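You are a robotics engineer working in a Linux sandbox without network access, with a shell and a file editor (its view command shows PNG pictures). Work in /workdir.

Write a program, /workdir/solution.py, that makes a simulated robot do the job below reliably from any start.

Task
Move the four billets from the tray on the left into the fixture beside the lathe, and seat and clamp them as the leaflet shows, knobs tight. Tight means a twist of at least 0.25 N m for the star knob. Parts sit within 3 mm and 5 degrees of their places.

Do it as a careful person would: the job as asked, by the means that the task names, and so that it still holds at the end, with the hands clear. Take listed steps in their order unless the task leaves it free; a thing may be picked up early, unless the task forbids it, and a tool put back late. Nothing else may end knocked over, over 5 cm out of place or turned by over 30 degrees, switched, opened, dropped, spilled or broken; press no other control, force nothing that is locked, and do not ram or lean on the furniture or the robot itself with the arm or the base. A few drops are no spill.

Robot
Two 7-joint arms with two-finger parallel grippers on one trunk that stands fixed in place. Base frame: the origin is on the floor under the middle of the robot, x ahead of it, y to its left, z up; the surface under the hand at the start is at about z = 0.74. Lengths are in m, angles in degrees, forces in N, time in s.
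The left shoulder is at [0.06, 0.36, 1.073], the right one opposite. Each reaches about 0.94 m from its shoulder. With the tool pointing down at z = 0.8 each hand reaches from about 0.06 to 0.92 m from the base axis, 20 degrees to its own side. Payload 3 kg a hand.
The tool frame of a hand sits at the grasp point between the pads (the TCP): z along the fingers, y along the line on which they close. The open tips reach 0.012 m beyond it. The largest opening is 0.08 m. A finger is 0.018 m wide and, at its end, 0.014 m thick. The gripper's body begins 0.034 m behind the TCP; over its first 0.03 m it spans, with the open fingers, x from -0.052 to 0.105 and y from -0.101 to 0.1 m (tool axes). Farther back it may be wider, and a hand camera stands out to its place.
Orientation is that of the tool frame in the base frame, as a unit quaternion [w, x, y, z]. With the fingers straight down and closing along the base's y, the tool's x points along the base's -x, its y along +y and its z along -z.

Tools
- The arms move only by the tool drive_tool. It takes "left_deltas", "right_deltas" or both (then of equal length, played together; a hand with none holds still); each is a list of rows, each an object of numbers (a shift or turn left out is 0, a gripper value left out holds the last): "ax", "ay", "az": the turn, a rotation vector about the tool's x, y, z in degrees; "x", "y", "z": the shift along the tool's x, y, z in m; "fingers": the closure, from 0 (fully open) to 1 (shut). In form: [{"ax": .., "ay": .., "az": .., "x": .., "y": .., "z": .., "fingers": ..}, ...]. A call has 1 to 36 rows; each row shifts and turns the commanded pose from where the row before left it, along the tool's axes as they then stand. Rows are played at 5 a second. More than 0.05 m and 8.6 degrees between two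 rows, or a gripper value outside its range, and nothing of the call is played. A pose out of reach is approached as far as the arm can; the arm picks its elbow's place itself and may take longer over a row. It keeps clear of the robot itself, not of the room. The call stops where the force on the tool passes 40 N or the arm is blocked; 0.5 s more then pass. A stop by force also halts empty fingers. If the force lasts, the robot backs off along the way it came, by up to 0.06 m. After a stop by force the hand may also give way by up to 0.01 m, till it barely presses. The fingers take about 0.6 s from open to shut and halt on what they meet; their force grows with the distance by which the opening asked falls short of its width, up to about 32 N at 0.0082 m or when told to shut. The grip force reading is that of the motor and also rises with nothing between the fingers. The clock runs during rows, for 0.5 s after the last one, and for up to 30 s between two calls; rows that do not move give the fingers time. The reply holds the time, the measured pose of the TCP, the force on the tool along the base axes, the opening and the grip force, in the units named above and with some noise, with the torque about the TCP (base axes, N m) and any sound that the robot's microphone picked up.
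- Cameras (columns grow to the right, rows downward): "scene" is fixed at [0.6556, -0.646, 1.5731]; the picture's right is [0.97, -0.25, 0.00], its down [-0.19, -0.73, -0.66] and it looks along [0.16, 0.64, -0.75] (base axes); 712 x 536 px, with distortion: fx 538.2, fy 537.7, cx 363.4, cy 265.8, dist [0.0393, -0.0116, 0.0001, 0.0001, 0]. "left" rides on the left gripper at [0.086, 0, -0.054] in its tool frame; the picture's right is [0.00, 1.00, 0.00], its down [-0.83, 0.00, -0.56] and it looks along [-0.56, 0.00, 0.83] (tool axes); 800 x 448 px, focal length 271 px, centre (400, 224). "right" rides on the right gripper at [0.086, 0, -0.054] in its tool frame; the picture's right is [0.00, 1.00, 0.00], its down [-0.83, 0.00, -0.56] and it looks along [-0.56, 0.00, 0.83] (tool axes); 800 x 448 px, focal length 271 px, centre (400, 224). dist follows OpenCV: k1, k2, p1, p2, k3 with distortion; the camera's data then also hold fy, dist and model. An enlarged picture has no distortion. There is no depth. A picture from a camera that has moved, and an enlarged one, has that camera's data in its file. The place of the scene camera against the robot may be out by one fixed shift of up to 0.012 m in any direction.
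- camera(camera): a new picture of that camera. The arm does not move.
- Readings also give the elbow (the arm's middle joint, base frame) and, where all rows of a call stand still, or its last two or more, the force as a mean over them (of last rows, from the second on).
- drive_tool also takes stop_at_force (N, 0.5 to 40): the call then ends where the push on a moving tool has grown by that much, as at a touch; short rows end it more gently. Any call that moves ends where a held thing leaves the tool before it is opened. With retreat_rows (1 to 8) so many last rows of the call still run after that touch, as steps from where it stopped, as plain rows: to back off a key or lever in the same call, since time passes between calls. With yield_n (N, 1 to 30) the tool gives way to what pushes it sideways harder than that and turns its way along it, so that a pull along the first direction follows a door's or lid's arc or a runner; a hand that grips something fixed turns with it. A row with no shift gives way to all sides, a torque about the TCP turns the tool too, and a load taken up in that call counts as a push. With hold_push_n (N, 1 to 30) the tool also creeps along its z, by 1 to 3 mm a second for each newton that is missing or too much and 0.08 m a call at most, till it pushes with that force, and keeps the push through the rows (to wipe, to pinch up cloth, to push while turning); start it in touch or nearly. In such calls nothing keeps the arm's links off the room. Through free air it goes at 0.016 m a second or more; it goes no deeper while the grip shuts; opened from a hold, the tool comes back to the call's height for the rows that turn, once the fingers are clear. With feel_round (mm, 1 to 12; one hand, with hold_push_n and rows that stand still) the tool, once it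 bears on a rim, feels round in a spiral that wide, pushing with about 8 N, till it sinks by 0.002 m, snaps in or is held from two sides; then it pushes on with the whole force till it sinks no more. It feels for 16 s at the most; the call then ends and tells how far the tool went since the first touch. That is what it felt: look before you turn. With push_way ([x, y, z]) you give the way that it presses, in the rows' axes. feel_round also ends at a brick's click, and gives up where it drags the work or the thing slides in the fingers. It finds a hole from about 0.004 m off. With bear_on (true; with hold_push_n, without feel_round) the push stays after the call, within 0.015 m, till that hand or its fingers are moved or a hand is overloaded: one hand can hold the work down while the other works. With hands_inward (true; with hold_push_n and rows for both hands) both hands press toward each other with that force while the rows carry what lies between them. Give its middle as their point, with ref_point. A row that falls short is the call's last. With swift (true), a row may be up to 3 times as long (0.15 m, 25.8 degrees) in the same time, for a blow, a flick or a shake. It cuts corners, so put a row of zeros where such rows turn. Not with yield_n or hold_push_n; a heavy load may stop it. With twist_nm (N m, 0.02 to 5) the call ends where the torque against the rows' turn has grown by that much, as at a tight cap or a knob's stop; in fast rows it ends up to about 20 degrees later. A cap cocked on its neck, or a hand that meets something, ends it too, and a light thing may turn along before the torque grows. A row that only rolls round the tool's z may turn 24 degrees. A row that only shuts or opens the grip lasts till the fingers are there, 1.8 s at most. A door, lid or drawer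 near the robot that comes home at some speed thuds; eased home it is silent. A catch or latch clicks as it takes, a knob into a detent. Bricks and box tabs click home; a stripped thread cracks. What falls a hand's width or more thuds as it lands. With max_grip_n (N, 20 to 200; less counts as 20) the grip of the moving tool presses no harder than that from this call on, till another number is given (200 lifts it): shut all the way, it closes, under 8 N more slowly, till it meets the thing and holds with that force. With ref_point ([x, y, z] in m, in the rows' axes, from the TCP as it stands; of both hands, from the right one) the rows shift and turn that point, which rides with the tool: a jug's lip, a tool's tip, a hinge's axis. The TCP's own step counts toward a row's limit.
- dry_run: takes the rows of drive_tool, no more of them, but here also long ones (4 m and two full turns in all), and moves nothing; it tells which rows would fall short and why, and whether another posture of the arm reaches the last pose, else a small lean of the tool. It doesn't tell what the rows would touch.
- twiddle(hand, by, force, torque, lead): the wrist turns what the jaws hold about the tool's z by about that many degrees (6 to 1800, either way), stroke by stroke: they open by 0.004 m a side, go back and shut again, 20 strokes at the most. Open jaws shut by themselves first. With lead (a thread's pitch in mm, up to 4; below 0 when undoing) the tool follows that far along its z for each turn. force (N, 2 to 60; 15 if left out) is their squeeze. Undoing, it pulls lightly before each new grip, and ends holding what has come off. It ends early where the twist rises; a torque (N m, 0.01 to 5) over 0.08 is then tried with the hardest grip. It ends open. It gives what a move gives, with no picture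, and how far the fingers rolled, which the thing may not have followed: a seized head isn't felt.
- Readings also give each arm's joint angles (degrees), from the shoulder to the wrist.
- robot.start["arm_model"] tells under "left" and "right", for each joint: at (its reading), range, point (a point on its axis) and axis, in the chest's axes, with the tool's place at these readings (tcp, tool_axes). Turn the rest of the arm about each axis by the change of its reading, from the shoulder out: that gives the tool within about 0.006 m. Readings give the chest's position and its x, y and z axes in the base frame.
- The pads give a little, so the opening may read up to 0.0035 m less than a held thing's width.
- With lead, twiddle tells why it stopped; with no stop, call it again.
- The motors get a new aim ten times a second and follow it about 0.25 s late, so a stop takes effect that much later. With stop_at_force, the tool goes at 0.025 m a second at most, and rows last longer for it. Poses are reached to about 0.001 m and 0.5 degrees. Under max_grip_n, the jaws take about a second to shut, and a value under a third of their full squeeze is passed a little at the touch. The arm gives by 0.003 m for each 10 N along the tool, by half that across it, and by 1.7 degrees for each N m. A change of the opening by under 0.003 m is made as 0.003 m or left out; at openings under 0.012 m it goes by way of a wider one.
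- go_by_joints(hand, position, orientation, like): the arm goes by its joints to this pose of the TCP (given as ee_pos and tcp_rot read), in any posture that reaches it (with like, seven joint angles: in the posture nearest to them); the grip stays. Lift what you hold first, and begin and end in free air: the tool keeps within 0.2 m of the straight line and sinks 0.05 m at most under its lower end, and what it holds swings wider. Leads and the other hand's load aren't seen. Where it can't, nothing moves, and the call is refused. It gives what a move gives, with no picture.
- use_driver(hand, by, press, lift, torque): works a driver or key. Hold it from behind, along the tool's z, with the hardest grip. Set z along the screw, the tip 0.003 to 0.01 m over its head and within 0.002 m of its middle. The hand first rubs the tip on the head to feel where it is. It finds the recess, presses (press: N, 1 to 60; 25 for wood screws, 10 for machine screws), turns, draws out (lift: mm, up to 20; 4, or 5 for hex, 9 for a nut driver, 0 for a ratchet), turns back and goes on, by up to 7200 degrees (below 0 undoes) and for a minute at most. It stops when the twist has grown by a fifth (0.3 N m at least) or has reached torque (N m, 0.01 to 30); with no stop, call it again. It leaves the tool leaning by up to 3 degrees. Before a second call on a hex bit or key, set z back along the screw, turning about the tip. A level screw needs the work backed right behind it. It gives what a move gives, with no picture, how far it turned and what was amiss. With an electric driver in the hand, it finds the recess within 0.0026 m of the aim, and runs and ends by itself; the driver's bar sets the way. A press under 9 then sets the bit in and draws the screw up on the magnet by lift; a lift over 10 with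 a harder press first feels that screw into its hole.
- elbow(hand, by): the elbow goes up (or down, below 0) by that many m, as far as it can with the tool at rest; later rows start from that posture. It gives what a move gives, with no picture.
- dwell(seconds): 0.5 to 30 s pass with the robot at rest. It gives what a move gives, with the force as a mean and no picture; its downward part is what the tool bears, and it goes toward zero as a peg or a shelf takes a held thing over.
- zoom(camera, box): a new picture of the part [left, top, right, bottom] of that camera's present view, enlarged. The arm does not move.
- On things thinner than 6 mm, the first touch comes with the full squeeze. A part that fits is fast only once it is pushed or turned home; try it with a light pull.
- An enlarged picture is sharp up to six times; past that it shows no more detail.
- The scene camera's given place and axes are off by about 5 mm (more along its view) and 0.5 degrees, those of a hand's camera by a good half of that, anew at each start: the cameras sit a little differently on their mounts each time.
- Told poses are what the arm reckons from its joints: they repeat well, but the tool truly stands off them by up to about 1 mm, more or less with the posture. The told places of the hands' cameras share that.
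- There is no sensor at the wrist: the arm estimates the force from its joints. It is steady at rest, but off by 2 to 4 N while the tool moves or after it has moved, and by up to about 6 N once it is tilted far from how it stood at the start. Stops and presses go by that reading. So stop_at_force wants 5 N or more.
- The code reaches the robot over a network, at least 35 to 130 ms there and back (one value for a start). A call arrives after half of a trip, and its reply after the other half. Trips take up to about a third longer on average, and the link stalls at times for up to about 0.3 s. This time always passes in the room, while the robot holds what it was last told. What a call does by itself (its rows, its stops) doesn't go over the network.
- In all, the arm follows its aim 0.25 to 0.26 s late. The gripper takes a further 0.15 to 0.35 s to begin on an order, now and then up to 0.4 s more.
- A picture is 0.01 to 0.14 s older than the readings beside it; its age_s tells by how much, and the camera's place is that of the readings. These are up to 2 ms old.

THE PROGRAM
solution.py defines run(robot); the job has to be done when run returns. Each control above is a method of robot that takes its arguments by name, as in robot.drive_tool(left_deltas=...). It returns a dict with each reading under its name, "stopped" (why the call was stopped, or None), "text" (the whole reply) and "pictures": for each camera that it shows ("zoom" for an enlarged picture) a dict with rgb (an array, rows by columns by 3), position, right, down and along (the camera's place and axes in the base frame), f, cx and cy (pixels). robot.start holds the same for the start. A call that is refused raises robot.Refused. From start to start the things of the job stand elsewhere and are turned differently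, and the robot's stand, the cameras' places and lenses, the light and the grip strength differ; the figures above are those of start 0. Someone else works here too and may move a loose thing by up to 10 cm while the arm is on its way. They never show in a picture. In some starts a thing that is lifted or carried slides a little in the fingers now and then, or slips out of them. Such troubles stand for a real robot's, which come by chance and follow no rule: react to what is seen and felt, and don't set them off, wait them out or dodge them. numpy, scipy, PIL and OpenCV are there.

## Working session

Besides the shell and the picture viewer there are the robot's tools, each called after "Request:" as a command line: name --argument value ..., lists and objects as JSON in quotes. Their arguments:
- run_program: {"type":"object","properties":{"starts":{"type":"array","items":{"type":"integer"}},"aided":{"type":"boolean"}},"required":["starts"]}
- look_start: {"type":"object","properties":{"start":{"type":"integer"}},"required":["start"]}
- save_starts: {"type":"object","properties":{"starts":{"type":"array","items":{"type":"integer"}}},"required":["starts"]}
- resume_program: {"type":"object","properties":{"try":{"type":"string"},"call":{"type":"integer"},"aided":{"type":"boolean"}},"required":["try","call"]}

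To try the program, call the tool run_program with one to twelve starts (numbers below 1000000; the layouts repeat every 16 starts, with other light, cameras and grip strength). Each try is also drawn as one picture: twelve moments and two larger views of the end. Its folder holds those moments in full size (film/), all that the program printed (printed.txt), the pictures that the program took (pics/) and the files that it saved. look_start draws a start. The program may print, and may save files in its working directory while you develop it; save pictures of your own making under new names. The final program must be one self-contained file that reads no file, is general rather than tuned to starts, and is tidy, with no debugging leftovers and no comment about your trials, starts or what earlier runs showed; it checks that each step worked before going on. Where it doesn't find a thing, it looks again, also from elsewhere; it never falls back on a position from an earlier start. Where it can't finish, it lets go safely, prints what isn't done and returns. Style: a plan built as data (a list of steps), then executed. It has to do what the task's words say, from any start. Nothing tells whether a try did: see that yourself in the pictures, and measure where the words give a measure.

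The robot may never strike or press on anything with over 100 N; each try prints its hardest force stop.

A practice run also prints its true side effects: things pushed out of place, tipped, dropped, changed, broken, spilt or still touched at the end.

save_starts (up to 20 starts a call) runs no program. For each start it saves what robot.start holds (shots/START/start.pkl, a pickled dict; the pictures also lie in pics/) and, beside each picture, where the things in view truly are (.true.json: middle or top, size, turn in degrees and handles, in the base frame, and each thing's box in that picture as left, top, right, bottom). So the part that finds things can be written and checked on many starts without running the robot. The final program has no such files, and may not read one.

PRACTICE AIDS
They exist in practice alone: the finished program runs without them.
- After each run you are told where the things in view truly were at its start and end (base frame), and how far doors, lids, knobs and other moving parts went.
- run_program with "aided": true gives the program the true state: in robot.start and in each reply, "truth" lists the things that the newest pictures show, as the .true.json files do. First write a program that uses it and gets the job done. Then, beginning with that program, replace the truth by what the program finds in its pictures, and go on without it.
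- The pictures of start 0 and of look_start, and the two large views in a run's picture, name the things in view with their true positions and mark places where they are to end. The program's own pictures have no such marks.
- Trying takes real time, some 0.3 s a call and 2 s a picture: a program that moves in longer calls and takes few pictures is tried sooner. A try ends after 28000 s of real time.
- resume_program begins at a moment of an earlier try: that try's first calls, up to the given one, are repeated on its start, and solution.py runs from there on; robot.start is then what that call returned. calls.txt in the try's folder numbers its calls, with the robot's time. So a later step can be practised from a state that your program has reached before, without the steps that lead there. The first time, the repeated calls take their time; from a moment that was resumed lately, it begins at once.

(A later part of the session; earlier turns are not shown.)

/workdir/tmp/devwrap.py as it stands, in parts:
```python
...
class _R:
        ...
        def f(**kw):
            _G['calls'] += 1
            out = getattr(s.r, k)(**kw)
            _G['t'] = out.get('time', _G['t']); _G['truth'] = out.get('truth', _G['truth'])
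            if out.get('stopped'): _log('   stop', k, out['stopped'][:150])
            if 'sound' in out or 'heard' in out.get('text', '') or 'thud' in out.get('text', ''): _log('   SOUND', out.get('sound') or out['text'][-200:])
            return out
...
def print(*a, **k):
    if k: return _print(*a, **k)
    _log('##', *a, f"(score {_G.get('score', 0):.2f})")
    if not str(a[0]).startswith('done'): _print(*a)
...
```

Request:
run_program --starts '[106,107,108,109,110,111,112,113,114,115,116,117]'

```text
start 106: the program ran to its end; ended at 1098 s after 597 calls; force stops 0; side effects: none; picture: runs/041_start106/film.png
truly, at the start (base frame, m): black seat bush middle [0.606, 0.14, 0.754], turned -87.0 degrees; long aluminium billet middle [0.719, 0.41, 0.781], turned -94.0 degrees; black seat bush middle [0.768, 0.126, 0.754], turned -87.0 degrees; long aluminium billet middle [0.798, 0.318, 0.781], turned -94.0 degrees; strap clamp middle [0.851, -0.252, 0.759], turned -124.0 degrees; bronze seat bush middle [0.596, 0.015, 0.754], turned -91.0 degrees; short brass billet middle [0.712, 0.325, 0.775], turned -94.0 degrees; bronze seat bush middle [0.891, 0.116, 0.754], turned -71.0 degrees; short brass billet middle [0.805, 0.404, 0.775], turned -94.0 degrees; strap clamp middle [0.812, -0.31, 0.759], turned -124.0 degrees; star knob middle [0.684, -0.277, 0.753], turned -57.0 degrees; star knob middle [0.697, -0.398, 0.753], turned -102.0 degrees; blue billet tray middle [0.759, 0.364, 0.75], turned -94.0 degrees; strap rest middle [0.832, -0.281, 0.748], turned -124.0 degrees
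truly, at the end (base frame, m): black seat bush middle [0.828, -0.001, 0.766], turned -11.0 degrees; long aluminium billet middle [0.828, -0.001, 0.789], turned -94.0 degrees; black seat bush middle [0.732, 0.0, 0.766], turned -56.0 degrees; long aluminium billet middle [0.732, 0.0, 0.789], turned -65.0 degrees; strap clamp middle [0.78, -0.099, 0.817], turned -90.0 degrees; bronze seat bush middle [0.828, -0.1, 0.766], turned -120.0 degrees; short brass billet middle [0.828, -0.1, 0.782], turned -155.0 degrees; bronze seat bush middle [0.732, -0.1, 0.766], turned -56.0 degrees; short brass billet middle [0.732, -0.1, 0.782], turned -139.0 degrees; strap clamp middle [0.78, 0.0, 0.83], turned -90.0 degrees; star knob middle [0.78, 0.0, 0.854], turned -112.0 degrees; star knob middle [0.78, -0.1, 0.841], turned -101.0 degrees; blue billet tray middle [0.759, 0.364, 0.75], turned -94.0 degrees
calls 597 pics 55 sim 1098s real 1403s cpu 54s mem 277

start 107: the program ran to its end; ended at 1157 s after 610 calls; force stops 0; side effects: none; picture: runs/041_start107/film.png
truly, at the start (base frame, m): black seat bush middle [0.701, 0.158, 0.754], turned -74.0 degrees; long aluminium billet middle [0.652, 0.383, 0.781], turned -77.0 degrees; black seat bush middle [0.826, 0.129, 0.754], turned -79.0 degrees; long aluminium billet middle [0.756, 0.319, 0.781], turned -77.0 degrees; strap clamp middle [0.813, -0.331, 0.759], turned -91.0 degrees; bronze seat bush middle [0.601, 0.029, 0.754], turned -87.0 degrees; short brass billet middle [0.672, 0.299, 0.775], turned -77.0 degrees; bronze seat bush middle [0.903, 0.094, 0.754], turned -94.0 degrees; short brass billet middle [0.736, 0.403, 0.775], turned -77.0 degrees; strap clamp middle [0.812, -0.401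, 0.759], turned -91.0 degrees; star knob middle [0.608, -0.27, 0.753], turned -78.0 degrees; star knob middle [0.692, -0.405, 0.753], turned -83.0 degrees; blue billet tray middle [0.704, 0.351, 0.75], turned -77.0 degrees
truly, at the end (base frame, m): black seat bush middle [0.828, 0.0, 0.766], turned -100.0 degrees; long aluminium billet middle [0.829, 0.0, 0.789], turned -76.0 degrees; black seat bush middle [0.732, 0.0, 0.766], turned -125.0 degrees; long aluminium billet middle [0.733, 0.0, 0.789], turned -47.0 degrees; strap clamp middle [0.78, -0.1, 0.817], turned -90.0 degrees; bronze seat bush middle [0.828, -0.1, 0.766], turned 167.0 degrees; short brass billet middle [0.732, -0.101, 0.782], turned -62.0 degrees; bronze seat bush middle [0.732, -0.1, 0.766], turned -49.0 degrees; short brass billet middle [0.828, -0.1, 0.782], turned 164.0 degrees; strap clamp middle [0.781, 0.0, 0.83], turned -90.0 degrees; star knob middle [0.78, 0.0, 0.854], turned -109.0 degrees; star knob middle [0.78, -0.1, 0.841], turned -105.0 degrees; blue billet tray middle [0.704, 0.351, 0.75], turned -77.0 degrees
seat the far right bronze seat bush: the bronze seat bush is not where it should be
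calls 610 pics 59 sim 1157s real 1419s cpu 57s mem 275

start 108: the program ran to its end; ended at 1113 s after 597 calls; force stops 0; side effects: none; picture: runs/041_start108/film.png
truly, at the start (base frame, m): black seat bush middle [0.601, 0.166, 0.754], turned -101.0 degrees; long aluminium billet middle [0.71, 0.339, 0.781], turned -88.0 degrees; black seat bush middle [0.804, 0.127, 0.754], turned -86.0 degrees; long aluminium billet middle [0.799, 0.257, 0.781], turned -88.0 degrees; strap clamp middle [0.838, -0.218, 0.759], turned -76.0 degrees; bronze seat bush middle [0.731, 0.112, 0.754], turned -82.0 degrees; short brass billet middle [0.714, 0.254, 0.775], turned -88.0 degrees; bronze seat bush middle [0.885, 0.102, 0.754], turned -117.0 degrees; short brass billet middle [0.796, 0.343, 0.775], turned -88.0 degrees; strap clamp middle [0.855, -0.286, 0.759], turned -76.0 degrees; star knob middle [0.627, -0.174, 0.753], turned -116.0 degrees; star knob middle [0.765, -0.35, 0.753], turned -89.0 degrees; strap rest middle [0.846, -0.252, 0.748], turned -76.0 degrees; blue billet tray middle [0.755, 0.298, 0.75], turned -88.0 degrees
truly, at the end (base frame, m): black seat bush middle [0.828, 0.0, 0.766], turned -41.0 degrees; long aluminium billet middle [0.829, 0.0, 0.789], turned -88.0 degrees; black seat bush middle [0.732, 0.0, 0.766], turned -116.0 degrees; long aluminium billet middle [0.732, 0.0, 0.789], turned -57.0 degrees; strap clamp middle [0.78, -0.101, 0.817], turned -90.0 degrees; bronze seat bush middle [0.828, -0.1, 0.766], turned -126.0 degrees; short brass billet middle [0.828, -0.1, 0.782], turned -147.0 degrees; bronze seat bush middle [0.732, -0.1, 0.766], turned -117.0 degrees; short brass billet middle [0.732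, -0.1, 0.782], turned -133.0 degrees; strap clamp middle [0.78, -0.001, 0.83], turned -90.0 degrees; star knob middle [0.78, -0.1, 0.841], turned -166.0 degrees; star knob middle [0.78, 0.0, 0.854], turned -112.0 degrees; blue billet tray middle [0.755, 0.298, 0.75], turned -88.0 degrees
calls 597 pics 55 sim 1112s real 1404s cpu 54s mem 276

start 109: the program ran to its end; ended at 1137 s after 625 calls; force stops 0; side effects: none; picture: runs/041_start109/film.png
truly, at the start (base frame, m): black seat bush middle [0.629, 0.168, 0.754], turned -119.0 degrees; long aluminium billet middle [0.671, 0.366, 0.781], turned -77.0 degrees; black seat bush middle [0.803, 0.166, 0.754], turned -103.0 degrees; long aluminium billet middle [0.775, 0.301, 0.781], turned -77.0 degrees; strap clamp middle [0.894, -0.295, 0.759], turned -122.0 degrees; bronze seat bush middle [0.716, 0.135, 0.754], turned -70.0 degrees; short brass billet middle [0.691, 0.282, 0.775], turned -77.0 degrees; bronze seat bush middle [0.912, 0.181, 0.754], turned -115.0 degrees; short brass billet middle [0.755, 0.385, 0.775], turned -77.0 degrees; strap clamp middle [0.857, -0.354, 0.759], turned -122.0 degrees; star knob middle [0.599, -0.216, 0.753], turned -66.0 degrees; star knob middle [0.715, -0.411, 0.753], turned -52.0 degrees; blue billet tray middle [0.723, 0.334, 0.75], turned -77.0 degrees
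truly, at the end (base frame, m): black seat bush middle [0.828, -0.001, 0.766], turned -57.0 degrees; long aluminium billet middle [0.828, -0.001, 0.789], turned -76.0 degrees; black seat bush middle [0.732, 0.0, 0.766], turned -73.0 degrees; long aluminium billet middle [0.732, 0.0, 0.789], turned -46.0 degrees; strap clamp middle [0.78, -0.1, 0.817], turned -90.0 degrees; bronze seat bush middle [0.828, -0.1, 0.766], turned -124.0 degrees; short brass billet middle [0.732, -0.1, 0.782], turned -61.0 degrees; bronze seat bush middle [0.732, -0.1, 0.766], turned -129.0 degrees; short brass billet middle [0.828, -0.1, 0.782], turned 164.0 degrees; strap clamp middle [0.78, -0.001, 0.83], turned -90.0 degrees; star knob middle [0.78, 0.0, 0.854], turned -108.0 degrees; star knob middle [0.78, -0.1, 0.841], turned -47.0 degrees; blue billet tray middle [0.723, 0.334, 0.75], turned -77.0 degrees
calls 625 pics 55 sim 1137s real 1504s cpu 51s mem 275

start 110: the program ran to its end; ended at 1120 s after 596 calls; force stops 0; side effects: none; picture: runs/041_start110/film.png
truly, at the start (base frame, m): black seat bush middle [0.6, 0.09, 0.754], turned -80.0 degrees; long aluminium billet middle [0.764, 0.367, 0.781], turned -87.0 degrees; black seat bush middle [0.809, 0.115, 0.754], turned -107.0 degrees; long aluminium billet middle [0.854, 0.286, 0.781], turned -87.0 degrees; strap clamp middle [0.843, -0.288, 0.759], turned -127.0 degrees; bronze seat bush middle [0.724, 0.156, 0.754], turned -108.0 degrees; short brass billet middle [0.768, 0.281, 0.775], turned -87.0 degrees; bronze seat bush middle [0.903, 0.153, 0.754], turned -82.0 degrees; short brass billet middle [0.85, 0.371, 0.775], turned -87.0 degrees; strap clamp middle [0.8, -0.344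, 0.759], turned -127.0 degrees; star knob middle [0.624, -0.212, 0.753], turned -108.0 degrees; star knob middle [0.698, -0.351, 0.753], turned -62.0 degrees; blue billet tray middle [0.809, 0.326, 0.75], turned -87.0 degrees
truly, at the end (base frame, m): black seat bush middle [0.828, 0.0, 0.766], turned -20.0 degrees; long aluminium billet middle [0.828, 0.001, 0.789], turned -88.0 degrees; black seat bush middle [0.732, 0.0, 0.766], turned 73.0 degrees; long aluminium billet middle [0.732, 0.0, 0.789], turned -117.0 degrees; strap clamp middle [0.78, -0.1, 0.817], turned -90.0 degrees; bronze seat bush middle [0.828, -0.1, 0.766], turned -138.0 degrees; short brass billet middle [0.732, -0.1, 0.782], turned -72.0 degrees; bronze seat bush middle [0.732, -0.1, 0.766], turned -99.0 degrees; short brass billet middle [0.828, -0.1, 0.782], turned 153.0 degrees; strap clamp middle [0.779, 0.0, 0.83], turned -90.0 degrees; star knob middle [0.78, 0.0, 0.854], turned -110.0 degrees; star knob middle [0.78, -0.1, 0.841], turned -110.0 degrees
calls 596 pics 55 sim 1120s real 1425s cpu 57s mem 276

start 111: the program ran to its end; ended at 1210 s after 597 calls; force stops 0; side effects: none; picture: runs/041_start111/film.png
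truly, at the start (base frame, m): black seat bush middle [0.608, 0.066, 0.754], turned -75.0 degrees; long aluminium billet middle [0.737, 0.361, 0.781], turned -56.0 degrees; black seat bush middle [0.803, 0.14, 0.754], turned -85.0 degrees; long aluminium billet middle [0.856, 0.338, 0.781], turned -56.0 degrees; strap clamp middle [0.778, -0.227, 0.759], turned -92.0 degrees; bronze seat bush middle [0.71, 0.119, 0.754], turned -111.0 degrees; short brass billet middle [0.785, 0.29, 0.775], turned -56.0 degrees; bronze seat bush middle [0.915, 0.166, 0.754], turned -63.0 degrees; short brass billet middle [0.808, 0.409, 0.775], turned -56.0 degrees; strap clamp middle [0.776, -0.297, 0.759], turned -92.0 degrees; star knob middle [0.606, -0.265, 0.753], turned -120.0 degrees; star knob middle [0.716, -0.408, 0.753], turned -61.0 degrees; strap rest middle [0.777, -0.262, 0.748], turned -92.0 degrees; blue billet tray middle [0.797, 0.35, 0.75], turned -56.0 degrees
truly, at the end (base frame, m): black seat bush middle [0.828, 0.0, 0.766], turned -14.0 degrees; long aluminium billet middle [0.829, 0.0, 0.789], turned -56.0 degrees; black seat bush middle [0.732, -0.001, 0.766], turned -55.0 degrees; long aluminium billet middle [0.732, -0.001, 0.789], turned -86.0 degrees; strap clamp middle [0.78, -0.1, 0.817], turned -90.0 degrees; bronze seat bush middle [0.828, -0.1, 0.766], turned -150.0 degrees; short brass billet middle [0.732, -0.1, 0.782], turned -40.0 degrees; bronze seat bush middle [0.732, -0.1, 0.766], turned -63.0 degrees; short brass billet middle [0.828, -0.1, 0.782], turned -176.0 degrees; strap clamp middle [0.78, 0.0, 0.83], turned -90.0 degrees; star knob middle [0.78, 0.0, 0.854], turned -110.0 degrees; star knob middle [0.78, -0.1, 0.841],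 turned -42.0 degrees; blue billet tray middle [0.797, 0.35, 0.75], turned -56.0 degrees
seat the far right bronze seat bush: the bronze seat bush is not where it should be
calls 597 pics 62 sim 1210s real 1557s cpu 132s mem 275

start 112: the program ran to its end; ended at 1158 s after 631 calls; force stops 0; side effects: none; picture: runs/041_start112/film.png
truly, at the start (base frame, m): black seat bush middle [0.667, 0.09, 0.754], turned -76.0 degrees; long aluminium billet middle [0.754, 0.39, 0.781], turned -77.0 degrees; black seat bush middle [0.815, 0.157, 0.754], turned -118.0 degrees; long aluminium billet middle [0.858, 0.326, 0.781], turned -77.0 degrees; strap clamp middle [0.82, -0.298, 0.759], turned -77.0 degrees; bronze seat bush middle [0.721, 0.197, 0.754], turned -86.0 degrees; short brass billet middle [0.774, 0.306, 0.775], turned -77.0 degrees; bronze seat bush middle [0.917, 0.169, 0.754], turned -96.0 degrees; short brass billet middle [0.838, 0.41, 0.775], turned -77.0 degrees; strap clamp middle [0.836, -0.366, 0.759], turned -77.0 degrees; star knob middle [0.63, -0.231, 0.753], turned -57.0 degrees; star knob middle [0.765, -0.219, 0.753], turned -89.0 degrees
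truly, at the end (base frame, m): black seat bush middle [0.828, 0.0, 0.766], turned -16.0 degrees; long aluminium billet middle [0.828, 0.0, 0.789], turned -77.0 degrees; black seat bush middle [0.732, 0.0, 0.766], turned -149.0 degrees; long aluminium billet middle [0.733, 0.0, 0.789], turned -106.0 degrees; strap clamp middle [0.779, -0.1, 0.817], turned -90.0 degrees; bronze seat bush middle [0.828, -0.1, 0.766], turned -147.0 degrees; short brass billet middle [0.828, -0.1, 0.782], turned -137.0 degrees; bronze seat bush middle [0.732, -0.1, 0.766], turned -96.0 degrees; short brass billet middle [0.732, -0.1, 0.782], turned -107.0 degrees; strap clamp middle [0.78, 0.0, 0.83], turned -90.0 degrees; star knob middle [0.78, -0.1, 0.841], turned -105.0 degrees; star knob middle [0.78, 0.0, 0.854], turned -110.0 degrees
calls 631 pics 58 sim 1158s real 1389s cpu 53s mem 278

start 113: the program ran to its end; ended at 1116 s after 645 calls; force stops 0; side effects: none; picture: runs/041_start113/film.png
truly, at the start (base frame, m): black seat bush middle [0.636, 0.155, 0.754], turned -96.0 degrees; long aluminium billet middle [0.709, 0.404, 0.781], turned -119.0 degrees; black seat bush middle [0.839, 0.167, 0.754], turned -92.0 degrees; long aluminium billet middle [0.743, 0.287, 0.781], turned -119.0 degrees; strap clamp middle [0.811, -0.262, 0.759], turned -69.0 degrees; bronze seat bush middle [0.71, 0.139, 0.754], turned -89.0 degrees; short brass billet middle [0.667, 0.329, 0.775], turned -119.0 degrees; bronze seat bush middle [0.891, 0.096, 0.754], turned -96.0 degrees; short brass billet middle [0.784, 0.363, 0.775], turned -119.0 degrees; strap clamp middle [0.836, -0.327, 0.759], turned -69.0 degrees; star knob middle [0.676, -0.253,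 0.753], turned -80.0 degrees; star knob middle [0.696, -0.41, 0.753], turned -54.0 degrees; blue billet tray middle [0.726, 0.346, 0.75], turned -119.0 degrees; strap rest middle [0.823, -0.295, 0.748], turned -69.0 degrees
truly, at the end (base frame, m): black seat bush middle [0.732, 0.0, 0.766], turned -125.0 degrees; long aluminium billet middle [0.828, 0.0, 0.789], turned -119.0 degrees; black seat bush middle [0.828, 0.0, 0.766], turned -92.0 degrees; long aluminium billet middle [0.733, -0.001, 0.789], turned -89.0 degrees; strap clamp middle [0.779, -0.1, 0.817], turned -90.0 degrees; bronze seat bush middle [0.828, -0.1, 0.766], turned -134.0 degrees; short brass billet middle [0.828, -0.101, 0.782], turned 180.0 degrees; bronze seat bush middle [0.732, -0.1, 0.766], turned -66.0 degrees; short brass billet middle [0.732, -0.1, 0.782], turned -164.0 degrees; strap clamp middle [0.78, -0.001, 0.83], turned -90.0 degrees; star knob middle [0.78, 0.0, 0.854], turned -110.0 degrees; star knob middle [0.78, -0.1, 0.841], turned -46.0 degrees; blue billet tray middle [0.726, 0.346, 0.75], turned -119.0 degrees
calls 645 pics 55 sim 1116s real 1415s cpu 51s mem 275

start 114: the program ran to its end; ended at 1103 s after 600 calls; force stops 0; side effects: none; picture: runs/041_start114/film.png
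truly, at the start (base frame, m): black seat bush middle [0.631, 0.185, 0.754], turned -88.0 degrees; long aluminium billet middle [0.709, 0.417, 0.781], turned -122.0 degrees; black seat bush middle [0.827, 0.157, 0.754], turned -82.0 degrees; long aluminium billet middle [0.737, 0.299, 0.781], turned -122.0 degrees; strap clamp middle [0.788, -0.27, 0.759], turned -100.0 degrees; bronze seat bush middle [0.709, 0.181, 0.754], turned -102.0 degrees; short brass billet middle [0.663, 0.344, 0.775], turned -122.0 degrees; bronze seat bush middle [0.918, 0.181, 0.754], turned -109.0 degrees; short brass billet middle [0.782, 0.372, 0.775], turned -122.0 degrees; strap clamp middle [0.777, -0.339, 0.759], turned -100.0 degrees; star knob middle [0.666, -0.263, 0.753], turned -81.0 degrees; star knob middle [0.619, -0.363, 0.753], turned -76.0 degrees; strap rest middle [0.783, -0.304, 0.748], turned -100.0 degrees; blue billet tray middle [0.723, 0.358, 0.75], turned -122.0 degrees
truly, at the end (base frame, m): black seat bush middle [0.732, 0.0, 0.766], turned -117.0 degrees; long aluminium billet middle [0.828, 0.0, 0.789], turned -121.0 degrees; black seat bush middle [0.828, 0.0, 0.766], turned -22.0 degrees; long aluminium billet middle [0.732, -0.001, 0.789], turned -92.0 degrees; strap clamp middle [0.781, -0.1, 0.817], turned -90.0 degrees; bronze seat bush middle [0.828, -0.1, 0.766], turned -132.0 degrees; short brass billet middle [0.828, -0.1, 0.782], turned 178.0 degrees; bronze seat bush middle [0.732, -0.1, 0.766], turned -109.0 degrees; short brass billet middle [0.732, -0.101, 0.782], turned -166.0 degrees; strap clamp middle [0.78, -0.001, 0.83], turned -90.0 degrees; star knob middle [0.78, 0.0, 0.854], turned -111.0 degrees; star knob middle [0.78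, -0.1, 0.841], turned -108.0 degrees; blue billet tray middle [0.723, 0.358, 0.75], turned -122.0 degrees; strap rest middle [0.783, -0.304, 0.748], turned -100.0 degrees
calls 600 pics 55 sim 1103s real 1384s cpu 55s mem 275

start 115: the program ran to its end; ended at 1171 s after 361 calls; force stops 0; side effects: none; picture: runs/041_start115/film.png
truly, at the start (base frame, m): black seat bush middle [0.63, 0.158, 0.754], turned -83.0 degrees; long aluminium billet middle [0.717, 0.347, 0.781], turned -53.0 degrees; black seat bush middle [0.804, 0.125, 0.754], turned -105.0 degrees; long aluminium billet middle [0.837, 0.33, 0.781], turned -53.0 degrees; strap clamp middle [0.784, -0.31, 0.759], turned -82.0 degrees; bronze seat bush middle [0.605, 0.03, 0.754], turned -116.0 degrees; short brass billet middle [0.769, 0.278, 0.775], turned -53.0 degrees; bronze seat bush middle [0.891, 0.117, 0.754], turned -116.0 degrees; short brass billet middle [0.786, 0.399, 0.775], turned -53.0 degrees; strap clamp middle [0.793, -0.379, 0.759], turned -82.0 degrees; star knob middle [0.616, -0.195, 0.753], turned -95.0 degrees; star knob middle [0.705, -0.248, 0.753], turned -67.0 degrees; strap rest middle [0.789, -0.345, 0.748], turned -82.0 degrees; blue billet tray middle [0.777, 0.339, 0.75], turned -53.0 degrees
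truly, at the end (base frame, m): black seat bush middle [0.828, 0.0, 0.766], turned -174.0 degrees; long aluminium billet middle [0.717, 0.347, 0.781], turned -53.0 degrees; black seat bush middle [0.732, 0.0, 0.766], turned -76.0 degrees; long aluminium billet middle [0.837, 0.33, 0.781], turned -53.0 degrees; strap clamp middle [0.784, -0.31, 0.759], turned -82.0 degrees; bronze seat bush middle [0.828, -0.1, 0.766], turned 139.0 degrees; short brass billet middle [0.769, 0.278, 0.775], turned -53.0 degrees; short brass billet middle [0.786, 0.399, 0.775], turned -53.0 degrees; strap clamp middle [0.793, -0.379, 0.759], turned -82.0 degrees; star knob middle [0.616, -0.195, 0.753], turned -95.0 degrees; star knob middle [0.705, -0.248, 0.753], turned -67.0 degrees; blue billet tray middle [0.777, 0.339, 0.75], turned -53.0 degrees; strap rest middle [0.789, -0.345, 0.748], turned -82.0 degrees
seat the near right bronze seat bush: the left arm stopped in row 22 (left hand): the held thing left the tool; the commanded pose is now the measured one
seat the near right bronze seat bush: no bronze seat bush is to be seen
seat the near right bronze seat bush: no bronze seat bush is to be seen
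seat the near right bronze seat bush: no bronze seat bush is to be seen
seat the near right bronze seat bush: no bronze seat bush is to be seen
seat the near right bronze seat bush: no bronze seat bush is to be seen
seat the near right bronze seat bush: no bronze seat bush is to be seen
seat the near right bronze seat bush: no bronze seat bush is to be seen
seat the near right bronze seat bush: no bronze seat bush is to be seen
seat the near right bronze seat bush: no bronze seat bush is to be seen
seat the near right bronze seat bush: no bronze seat bush is to be seen
seat the near right bronze seat bush: no bronze seat bush is to be seen
Stopping: could not seat the near right bronze seat bush
Not done: seat the near right bronze seat bush; seat the far left long aluminium billet; seat the near left long aluminium billet; seat the far right short brass billet; seat the near right short brass billet; seat the left strap clamp; seat the right strap clamp; seat the left star knob; tighten the left star knob; seat the right star knob; tighten the right star knob
calls 361 pics 119 sim 1171s real 1740s cpu 354s mem 278

start 116: the program ran to its end; ended at 1086 s after 601 calls; force stops 0; side effects: none; picture: runs/041_start116/film.png
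truly, at the start (base frame, m): black seat bush middle [0.604, 0.143, 0.754], turned -71.0 degrees; long aluminium billet middle [0.711, 0.399, 0.781], turned -126.0 degrees; black seat bush middle [0.74, 0.15, 0.754], turned -65.0 degrees; long aluminium billet middle [0.729, 0.279, 0.781], turned -126.0 degrees; strap clamp middle [0.854, -0.326, 0.759], turned -127.0 degrees; bronze seat bush middle [0.619, 0.043, 0.754], turned -96.0 degrees; short brass billet middle [0.66, 0.33, 0.775], turned -126.0 degrees; bronze seat bush middle [0.915, 0.172, 0.754], turned -126.0 degrees; short brass billet middle [0.78, 0.348, 0.775], turned -126.0 degrees; strap clamp middle [0.813, -0.382, 0.759], turned -127.0 degrees; star knob middle [0.658, -0.213, 0.753], turned -53.0 degrees; star knob middle [0.621, -0.347, 0.753], turned -97.0 degrees; blue billet tray middle [0.72, 0.339, 0.75], turned -126.0 degrees
truly, at the end (base frame, m): black seat bush middle [0.828, 0.0, 0.766], turned 4.0 degrees; long aluminium billet middle [0.828, 0.0, 0.789], turned -127.0 degrees; black seat bush middle [0.732, 0.0, 0.766], turned -96.0 degrees; long aluminium billet middle [0.733, -0.001, 0.789], turned -97.0 degrees; strap clamp middle [0.78, -0.1, 0.817], turned -90.0 degrees; bronze seat bush middle [0.828, -0.1, 0.766], turned 159.0 degrees; short brass billet middle [0.828, -0.1, 0.782], turned 173.0 degrees; bronze seat bush middle [0.732, -0.1, 0.766], turned -126.0 degrees; short brass billet middle [0.732, -0.1, 0.782], turned -171.0 degrees; strap clamp middle [0.78, 0.0, 0.83], turned -90.0 degrees; star knob middle [0.78, 0.0, 0.854], turned -107.0 degrees; star knob middle [0.78, -0.1, 0.841], turned -106.0 degrees; blue billet tray middle [0.72, 0.339, 0.75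], turned -126.0 degrees
calls 601 pics 55 sim 1086s real 1372s cpu 50s mem 275

start 117: the program ran to its end; ended at 1140 s after 662 calls; force stops 0; side effects: none; picture: runs/041_start117/film.png
truly, at the start (base frame, m): black seat bush middle [0.596, 0.122, 0.754], turned -85.0 degrees; long aluminium billet middle [0.737, 0.374, 0.781], turned -114.0 degrees; black seat bush middle [0.804, 0.144, 0.754], turned -83.0 degrees; long aluminium billet middle [0.781, 0.26, 0.781], turned -114.0 degrees; strap clamp middle [0.804, -0.24, 0.759], turned -63.0 degrees; bronze seat bush middle [0.709, 0.123, 0.754], turned -108.0 degrees; short brass billet middle [0.702, 0.295, 0.775], turned -114.0 degrees; bronze seat bush middle [0.896, 0.148, 0.754], turned -96.0 degrees; short brass billet middle [0.816, 0.339, 0.775], turned -114.0 degrees; strap clamp middle [0.835, -0.302, 0.759], turned -63.0 degrees; star knob middle [0.648, -0.223, 0.753], turned -112.0 degrees; star knob middle [0.787, -0.412, 0.753], turned -117.0 degrees; strap rest middle [0.819, -0.271, 0.748], turned -63.0 degrees
truly, at the end (base frame, m): black seat bush middle [0.828, 0.0, 0.766], turned -70.0 degrees; long aluminium billet middle [0.828, 0.0, 0.789], turned -114.0 degrees; black seat bush middle [0.732, 0.0, 0.766], turned -114.0 degrees; long aluminium billet middle [0.732, 0.0, 0.789], turned -84.0 degrees; strap clamp middle [0.78, -0.1, 0.817], turned -90.0 degrees; bronze seat bush middle [0.828, -0.1, 0.766], turned -153.0 degrees; short brass billet middle [0.828, -0.101, 0.782], turned -174.0 degrees; bronze seat bush middle [0.732, -0.1, 0.766], turned -78.0 degrees; short brass billet middle [0.733, -0.1, 0.782], turned -159.0 degrees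; strap clamp middle [0.78, -0.001, 0.83], turned -90.0 degrees; star knob middle [0.78, -0.1, 0.841], turned -102.0 degrees; star knob middle [0.78, 0.0, 0.854], turned -103.0 degrees; blue billet tray middle [0.759, 0.317, 0.75], turned -114.0 degrees
seat the right star knob: the star knob is not where it should be
calls 662 pics 59 sim 1140s real 1476s cpu 62s mem 276
```

```bash
cd /workdir; sed -n 1,200p runs/041_start115/trace.txt | cut -c1-220 | sed -n 18,70p; ls runs/041_start115 runs/041_start115/film
```

```text
[38 100s 171r]   feel 10 left [-0.  -0.1 -0.2] F [-1.1  0.  -0.9]
[39 102s 173r]   took True 0.0509 34.8
[41 108s 185r]   hold 0.81 loc [-0.6  0.2  1.3] shift [0.  0.5 0.3] turn [ 0.3  0.2 -0.1] 
[54 120s 202r]   ease True probes 3 left [ 0.7  0.2 -0.4] cmd [0.5 0.7 0. ]
[57 124s 207r]   on True black seat bush 0.69 [828.4   0.9 779.5] [-0.2  0.   0. ] lean 0 
[57 124s 207r]   is_at True [0.1 0.8 0.5] [0. 0. 0.]
[57 124s 207r] ## done: seat the far left black seat bush (score 0.69)
[57 124s 207r] MOVE left black seat bush final 0.47 w52 lean 0>0 pick [802.  125.9 769.3] [-75.   0.   0.] sl 22 put [731.5   0.4 784.1] [-45.3   0.    0. ] sl 41
[61 139s 221r]   on True black seat bush 0.75 [803.7 124.7 766.4] [-75.   0.   0.] lean 0 
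[65 145s 227r]   feel 10 left [ 0.  -0.   0.2] F [ 0.8 -0.4  0.1]
[66 147s 229r]   took True 0.0511 35.3
[68 152s 240r]   hold 0.68 loc [ 0.1 -0.2  0.8] shift [0.2 0.1 0.3] turn [ 0.1  0.1 -0. ] 
[78 162s 254r]   ease True probes 0 left [-0.  -0.3 -0.6] cmd [0. 0. 0.]
[81 165s 258r]   on True black seat bush 0.67 [732.1   0.1 778.5] [-0.3  0.   0. ] lean 0 
[81 165s 258r]   is_at True [ 0.6 -0.4  0.3] [0. 0. 0.]
[81 165s 258r] ## done: seat the near left black seat bush (score 0.67)
[81 165s 259r] MOVE right bronze seat bush final 0.34 w52 lean 0>0 pick [603.5  31.4 768.8] [105.  10.   0.] sl 140 put [827.9 -99.9 784.9] [-0.2 10.   0. ] sl 22
[85 181s 272r]   on True bronze seat bush 0.84 [605.1  30.4 767.6] [105.  -0.   0.] lean 0 
[89 187s 277r]   feel 10 left [ 0.   0.4 -0.5] F [ 1.8 -0.2 -0.9]
[90 189s 279r]   took True 0.0516 35.0
[92 196s 290r]   hold 0.73 loc [-0.1  0.4  1. ] shift [-1.   0.8  0.9] turn [-0.2  0.   0. ] 
[102 205s 305r]   ease True probes 0 left [ 0.1  0.1 -0.1] cmd [0. 0. 0.]
[105 208s 310r]   on True bronze seat bush 0.79 [828.3 -99.6 779.6] [-0.2  0.   0. ] lean 0 
[105 208s 310r]   is_at True [0.4 0.3 0.7] [0. 0. 0.]
[105 208s 310r] ## done: seat the far right bronze seat bush (score 0.79)
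[105 208s 310r] MOVE left bronze seat bush relay 0.09 w52 lean 0>0 pick [886.8 118.  765.3] [-15.  32.   0.] sl 19 put [610.5 -95.2 767.4] [-75.  32.   0.] sl 148
[109 224s 323r]   on True bronze seat bush 0.79 [891.2 117.3 767.2] [-15.   0.   0.] lean 0 
[113 230s 327r]   feel 10 left [-0.2 -0.4 -0.2] F [ 1.1 -1.  -0.4]
[114 231s 329r]   took True 0.0509 35.3
[115 236s 337r]    stop drive_tool stopped in row 22 (left hand): the held thing left the tool; the commanded pose is now the measured one
[115 236s 337r]    afresh [ 28.3 103.6   0.7] [ 9.9 -0.3 15.5]
[115 236s 337r] ## seat the near right bronze seat bush: the left arm stopped in row 22 (left hand): the held thing left the tool; the commanded pose is now the measured one (score 0.79)
[116 237s 338r]    SOUND .442, 1.387]
left joints allow a turn about the tool's z of: [220.0, -200.0]
chest position: [-0.0001, -0.0001, 1.073]
chest axes: [[1.0, 0.0, 0.0], [0.0, 1.0, 0.0], [0.0, 0.0, 1.0]]
heard: thud, thud
[122 252s 357r] stock True missing [('bronze seat bush', 1)]
[127 267s 380r] stock True missing [('bronze seat bush', 1)]
[132 289s 411r] stock True missing [('bronze seat bush', 1)]
[137 302s 429r] stock True missing [('bronze seat bush', 1)]
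[137 302s 435r] ## seat the near right bronze seat bush: no bronze seat bush is to be seen (score 0.46)
[143 324s 464r] stock True missing [('bronze seat bush', 1)]
[148 340s 491r] stock True missing [('bronze seat bush', 1)]
[153 362s 530r] stock True missing [('bronze seat bush', 1)]
[158 380s 555r] stock True missing [('bronze seat bush', 1)]
[158 380s 562r] ## seat the near right bronze seat bush: no bronze seat bush is to be seen (score 0.60)
[164 400s 589r] stock True missing [('bronze seat bush', 1)]
[166 413s 610r]   stray 0.64 [814.2 -88.5 794.3] [0. 0. 0.]
[167 413s 612r]   seen False bronze seat bush 0.57 [819.1 -91.2 789.1] [-8.  -1.3  1.8] lean 2 
[171 422s 628r] stock True missing [('bronze seat bush', 1)]
[176 445s 670r] stock True missing [('bronze seat bush', 1)]
[181 459s 690r] stock True missing [('bronze seat bush', 1)]
runs/041_start115:
calls.txt
chart.pkl
film
film.png
looks.pkl
model.pkl
pics
printed.txt
solution.py
trace.txt

runs/041_start115/film:
00_0s.png
01_40s.png
02_85s.png
03_132s.png
04_196s.png
05_252s.png
06_354s.png
07_441s.png
08_642s.png
09_918s.png
10_1022s.png
11_1171s.png
```

View /workdir/runs/041_start115/film.png

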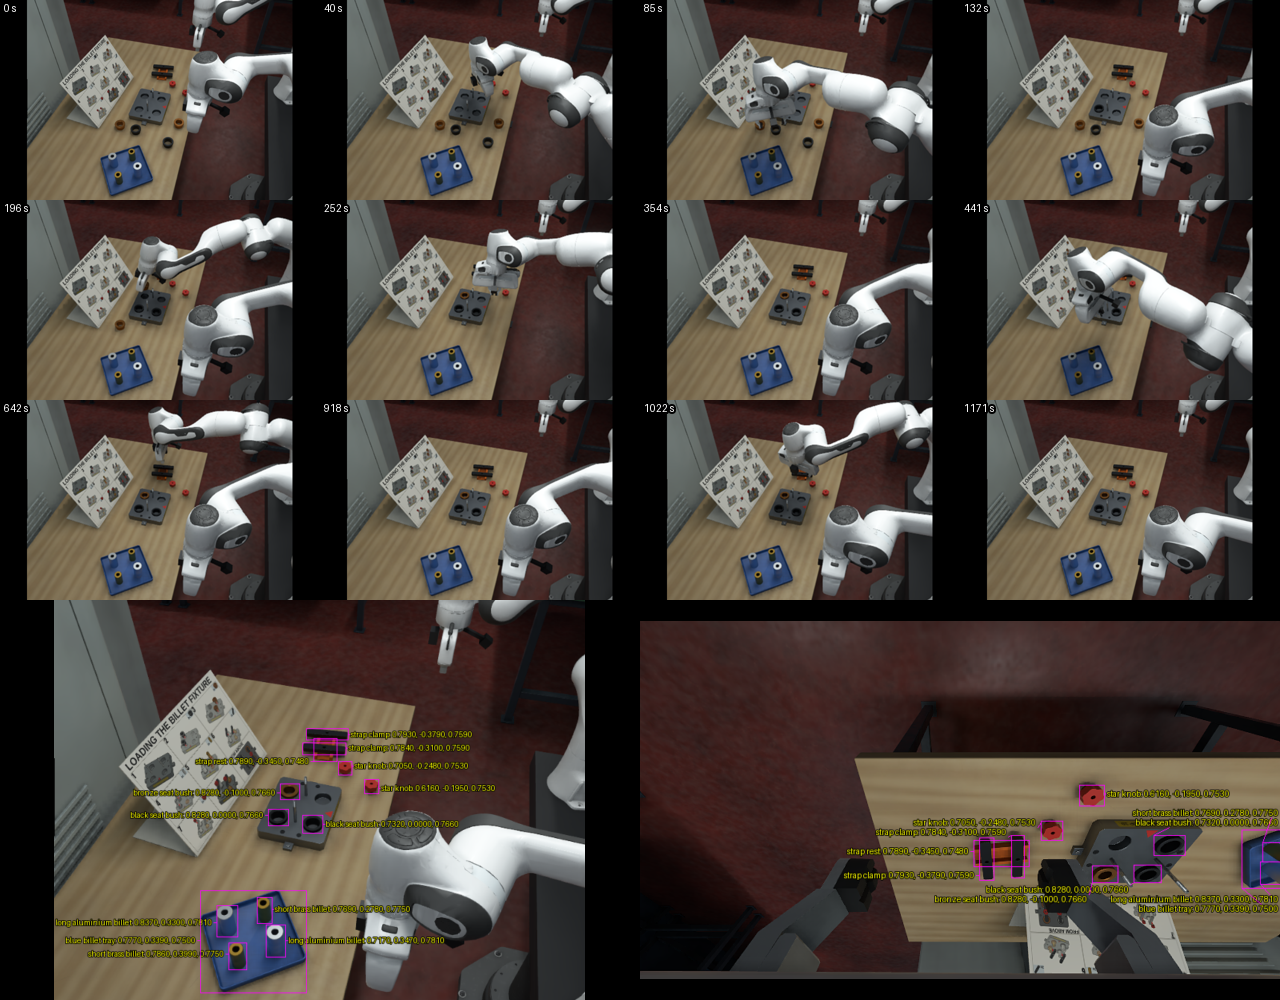

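View /workdir/runs/041_start115/film/05_252s.png

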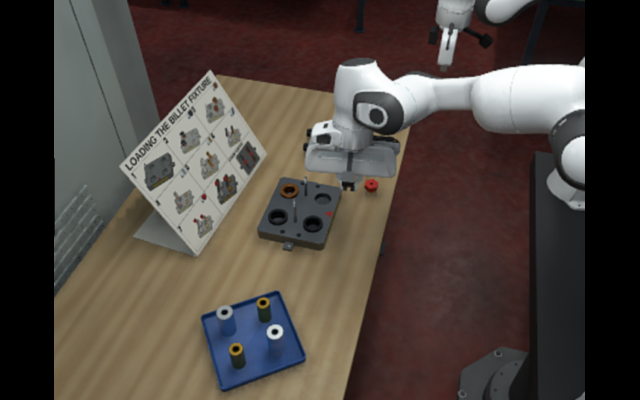

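```bash
cd /workdir; sed -n 112,120p runs/041_start115/calls.txt | cut -c1-400; ls runs/041_start115/pics | head -80 | tr '\n' ' '; cat tmp/dev.py
```

```text
112 227.7 s drive_tool
113 229.7 s drive_tool
114 231.0 s drive_tool
115 235.9 s drive_tool
116 236.9 s drive_tool
117 238.1 s drive_tool
118 244.4 s drive_tool
119 248.0 s drive_tool
120 248.0 s camera
000_left.json 000_left.png 000_right.json 000_right.png 000_scene.json 000_scene.png 005_right.json 005_right.png 008_right.json 008_right.png 010_right.json 010_right.png 012_right.json 012_right.png 015_right.json 015_right.png 018_right.json 018_right.png 020_right.json 020_right.png 026_left.json 026_left.png 028_left.json 028_left.png 031_left.json 031_left.png 033_left.json 033_left.png 036_left.json 036_left.png 039_left.json 039_left.png 041_left.json 041_left.png 047_right.json 047_right.png 054_right.json 054_right.png 072_right.json 072_right.png 077_left.json 077_left.png 086_left.json 086_left.png 100_left.json 100_left.png 105_right.json 105_right.png 114_right.json 114_right.png 128_right.json 128_right.png 133_left.json 133_left.png 145_left.json 145_left.png 148_left.json 148_left.png 151_right.json 151_right.png 154_right.json 154_right.png 158_left.json 158_left.png 160_left.json 160_left.png 163_right.json 163_right.png 166_right.json 166_right.png 171_left.json 171_left.png 173_left.json 173_left.png 177_right.json 177_right.png 179_right.json 179_right.png 183_left.json 183_left.png import pickle,time,sys,glob
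exec(''.join(open(f).read() for f in sorted(glob.glob('/workdir/src/?_*.py'))))
np.set_printoptions(suppress=True,linewidth=200,precision=2)
def pic(l,mount=np.eye(4),bal=np.full(3,1/255)): return Picture(l['pic'],mount,bal,(Hand(l['width']).in_view,l['pose']))
def draw(p,items,zoom=1,crop=None):
    im=(255*(p.rgb/255.)**0.6).astype(np.uint8)
    im=cv2.resize(im,None,fx=zoom,fy=zoom,interpolation=cv2.INTER_CUBIC)
    for shape,pose,screens in items:
        pts,_=p.edges(shape,pose,screens)
        for u,v in (p.project(apply(pose,pts))+.5)*zoom-.5: cv2.circle(im,(int(round(u)),int(round(v))),1 if zoom>1 else 0,(0,255,0),-1)
    if crop:
        c=(p.project(apply(items[0][1],[0,0,-.012]))*zoom).astype(int); w,h=crop
        im=cv2.getRectSubPix(im,(w,h),(float(c[0]),float(c[1])))
    return im
def save(ims,cols,name='a'):
    while len(ims)%cols: ims.append(0*ims[0])
    cv2.imwrite(f'/workdir/tmp/{name}.png',np.vstack([np.hstack(ims[i:i+cols]) for i in range(0,len(ims),cols)])[:,:,::-1])
PN={p.name:p for p in PARTS}
def tpose(t): return frame((*t['centre'][:2],t['foot_top_z'][1]),t['yaw']+(-15 if 'knob' in t['name'] else 90))
class Fake:
    def __init__(s,st): s.start=st

def looks(run):
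    f=open((glob.glob(f'/workdir/runs/{run}/looks.pkl') or glob.glob(f'/workdir/runs/{run}*/looks.pkl'))[0] if not run.endswith('pkl') else run,'rb'); out={}
    while True:
        try: l=pickle.load(f)
        except EOFError: return out
        out[l['call']]=l
def lpic(l):
    shot=dict(l['meta'],rgb=cv2.imdecode(l['png'],1))
    return Picture(shot,l['mount'],l['balance'],(Hand(l['width']).in_view,l['pose']))
def lbench(l):
    b=Bench(l['fixture']); b.things=[Thing(PN[n],p,s) for n,p,s in l['things']]; return b

def lchart(b,path):
    c=pickle.load(open(path if path.endswith('pkl') else f'/workdir/runs/{path}/chart.pkl','rb')); _,b.seen,b.bare,b.pale=c[:4]; b.chart([])
```

```bash
cd /workdir; python - <<'E'
import cv2,numpy as np,glob
fs=sorted(glob.glob('runs/041_start115/pics/*_*.png'))
fs=[f for f in fs if 140<int(f.split('/')[-1][:3])<175 and len(f.split('/')[-1].split('_')[0])==3][:6]
print(fs)
ims=[(255*(cv2.imread(f)/255.)**.6).astype(np.uint8) for f in fs]
cv2.imwrite('tmp/a.png',np.vstack([np.hstack(ims[i:i+2]) for i in (0,2,4)]))
E
```

```text
['runs/041_start115/pics/145_left.png', 'runs/041_start115/pics/148_left.png', 'runs/041_start115/pics/151_right.png', 'runs/041_start115/pics/154_right.png', 'runs/041_start115/pics/158_left.png', 'runs/041_start115/pics/160_left.png']
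```

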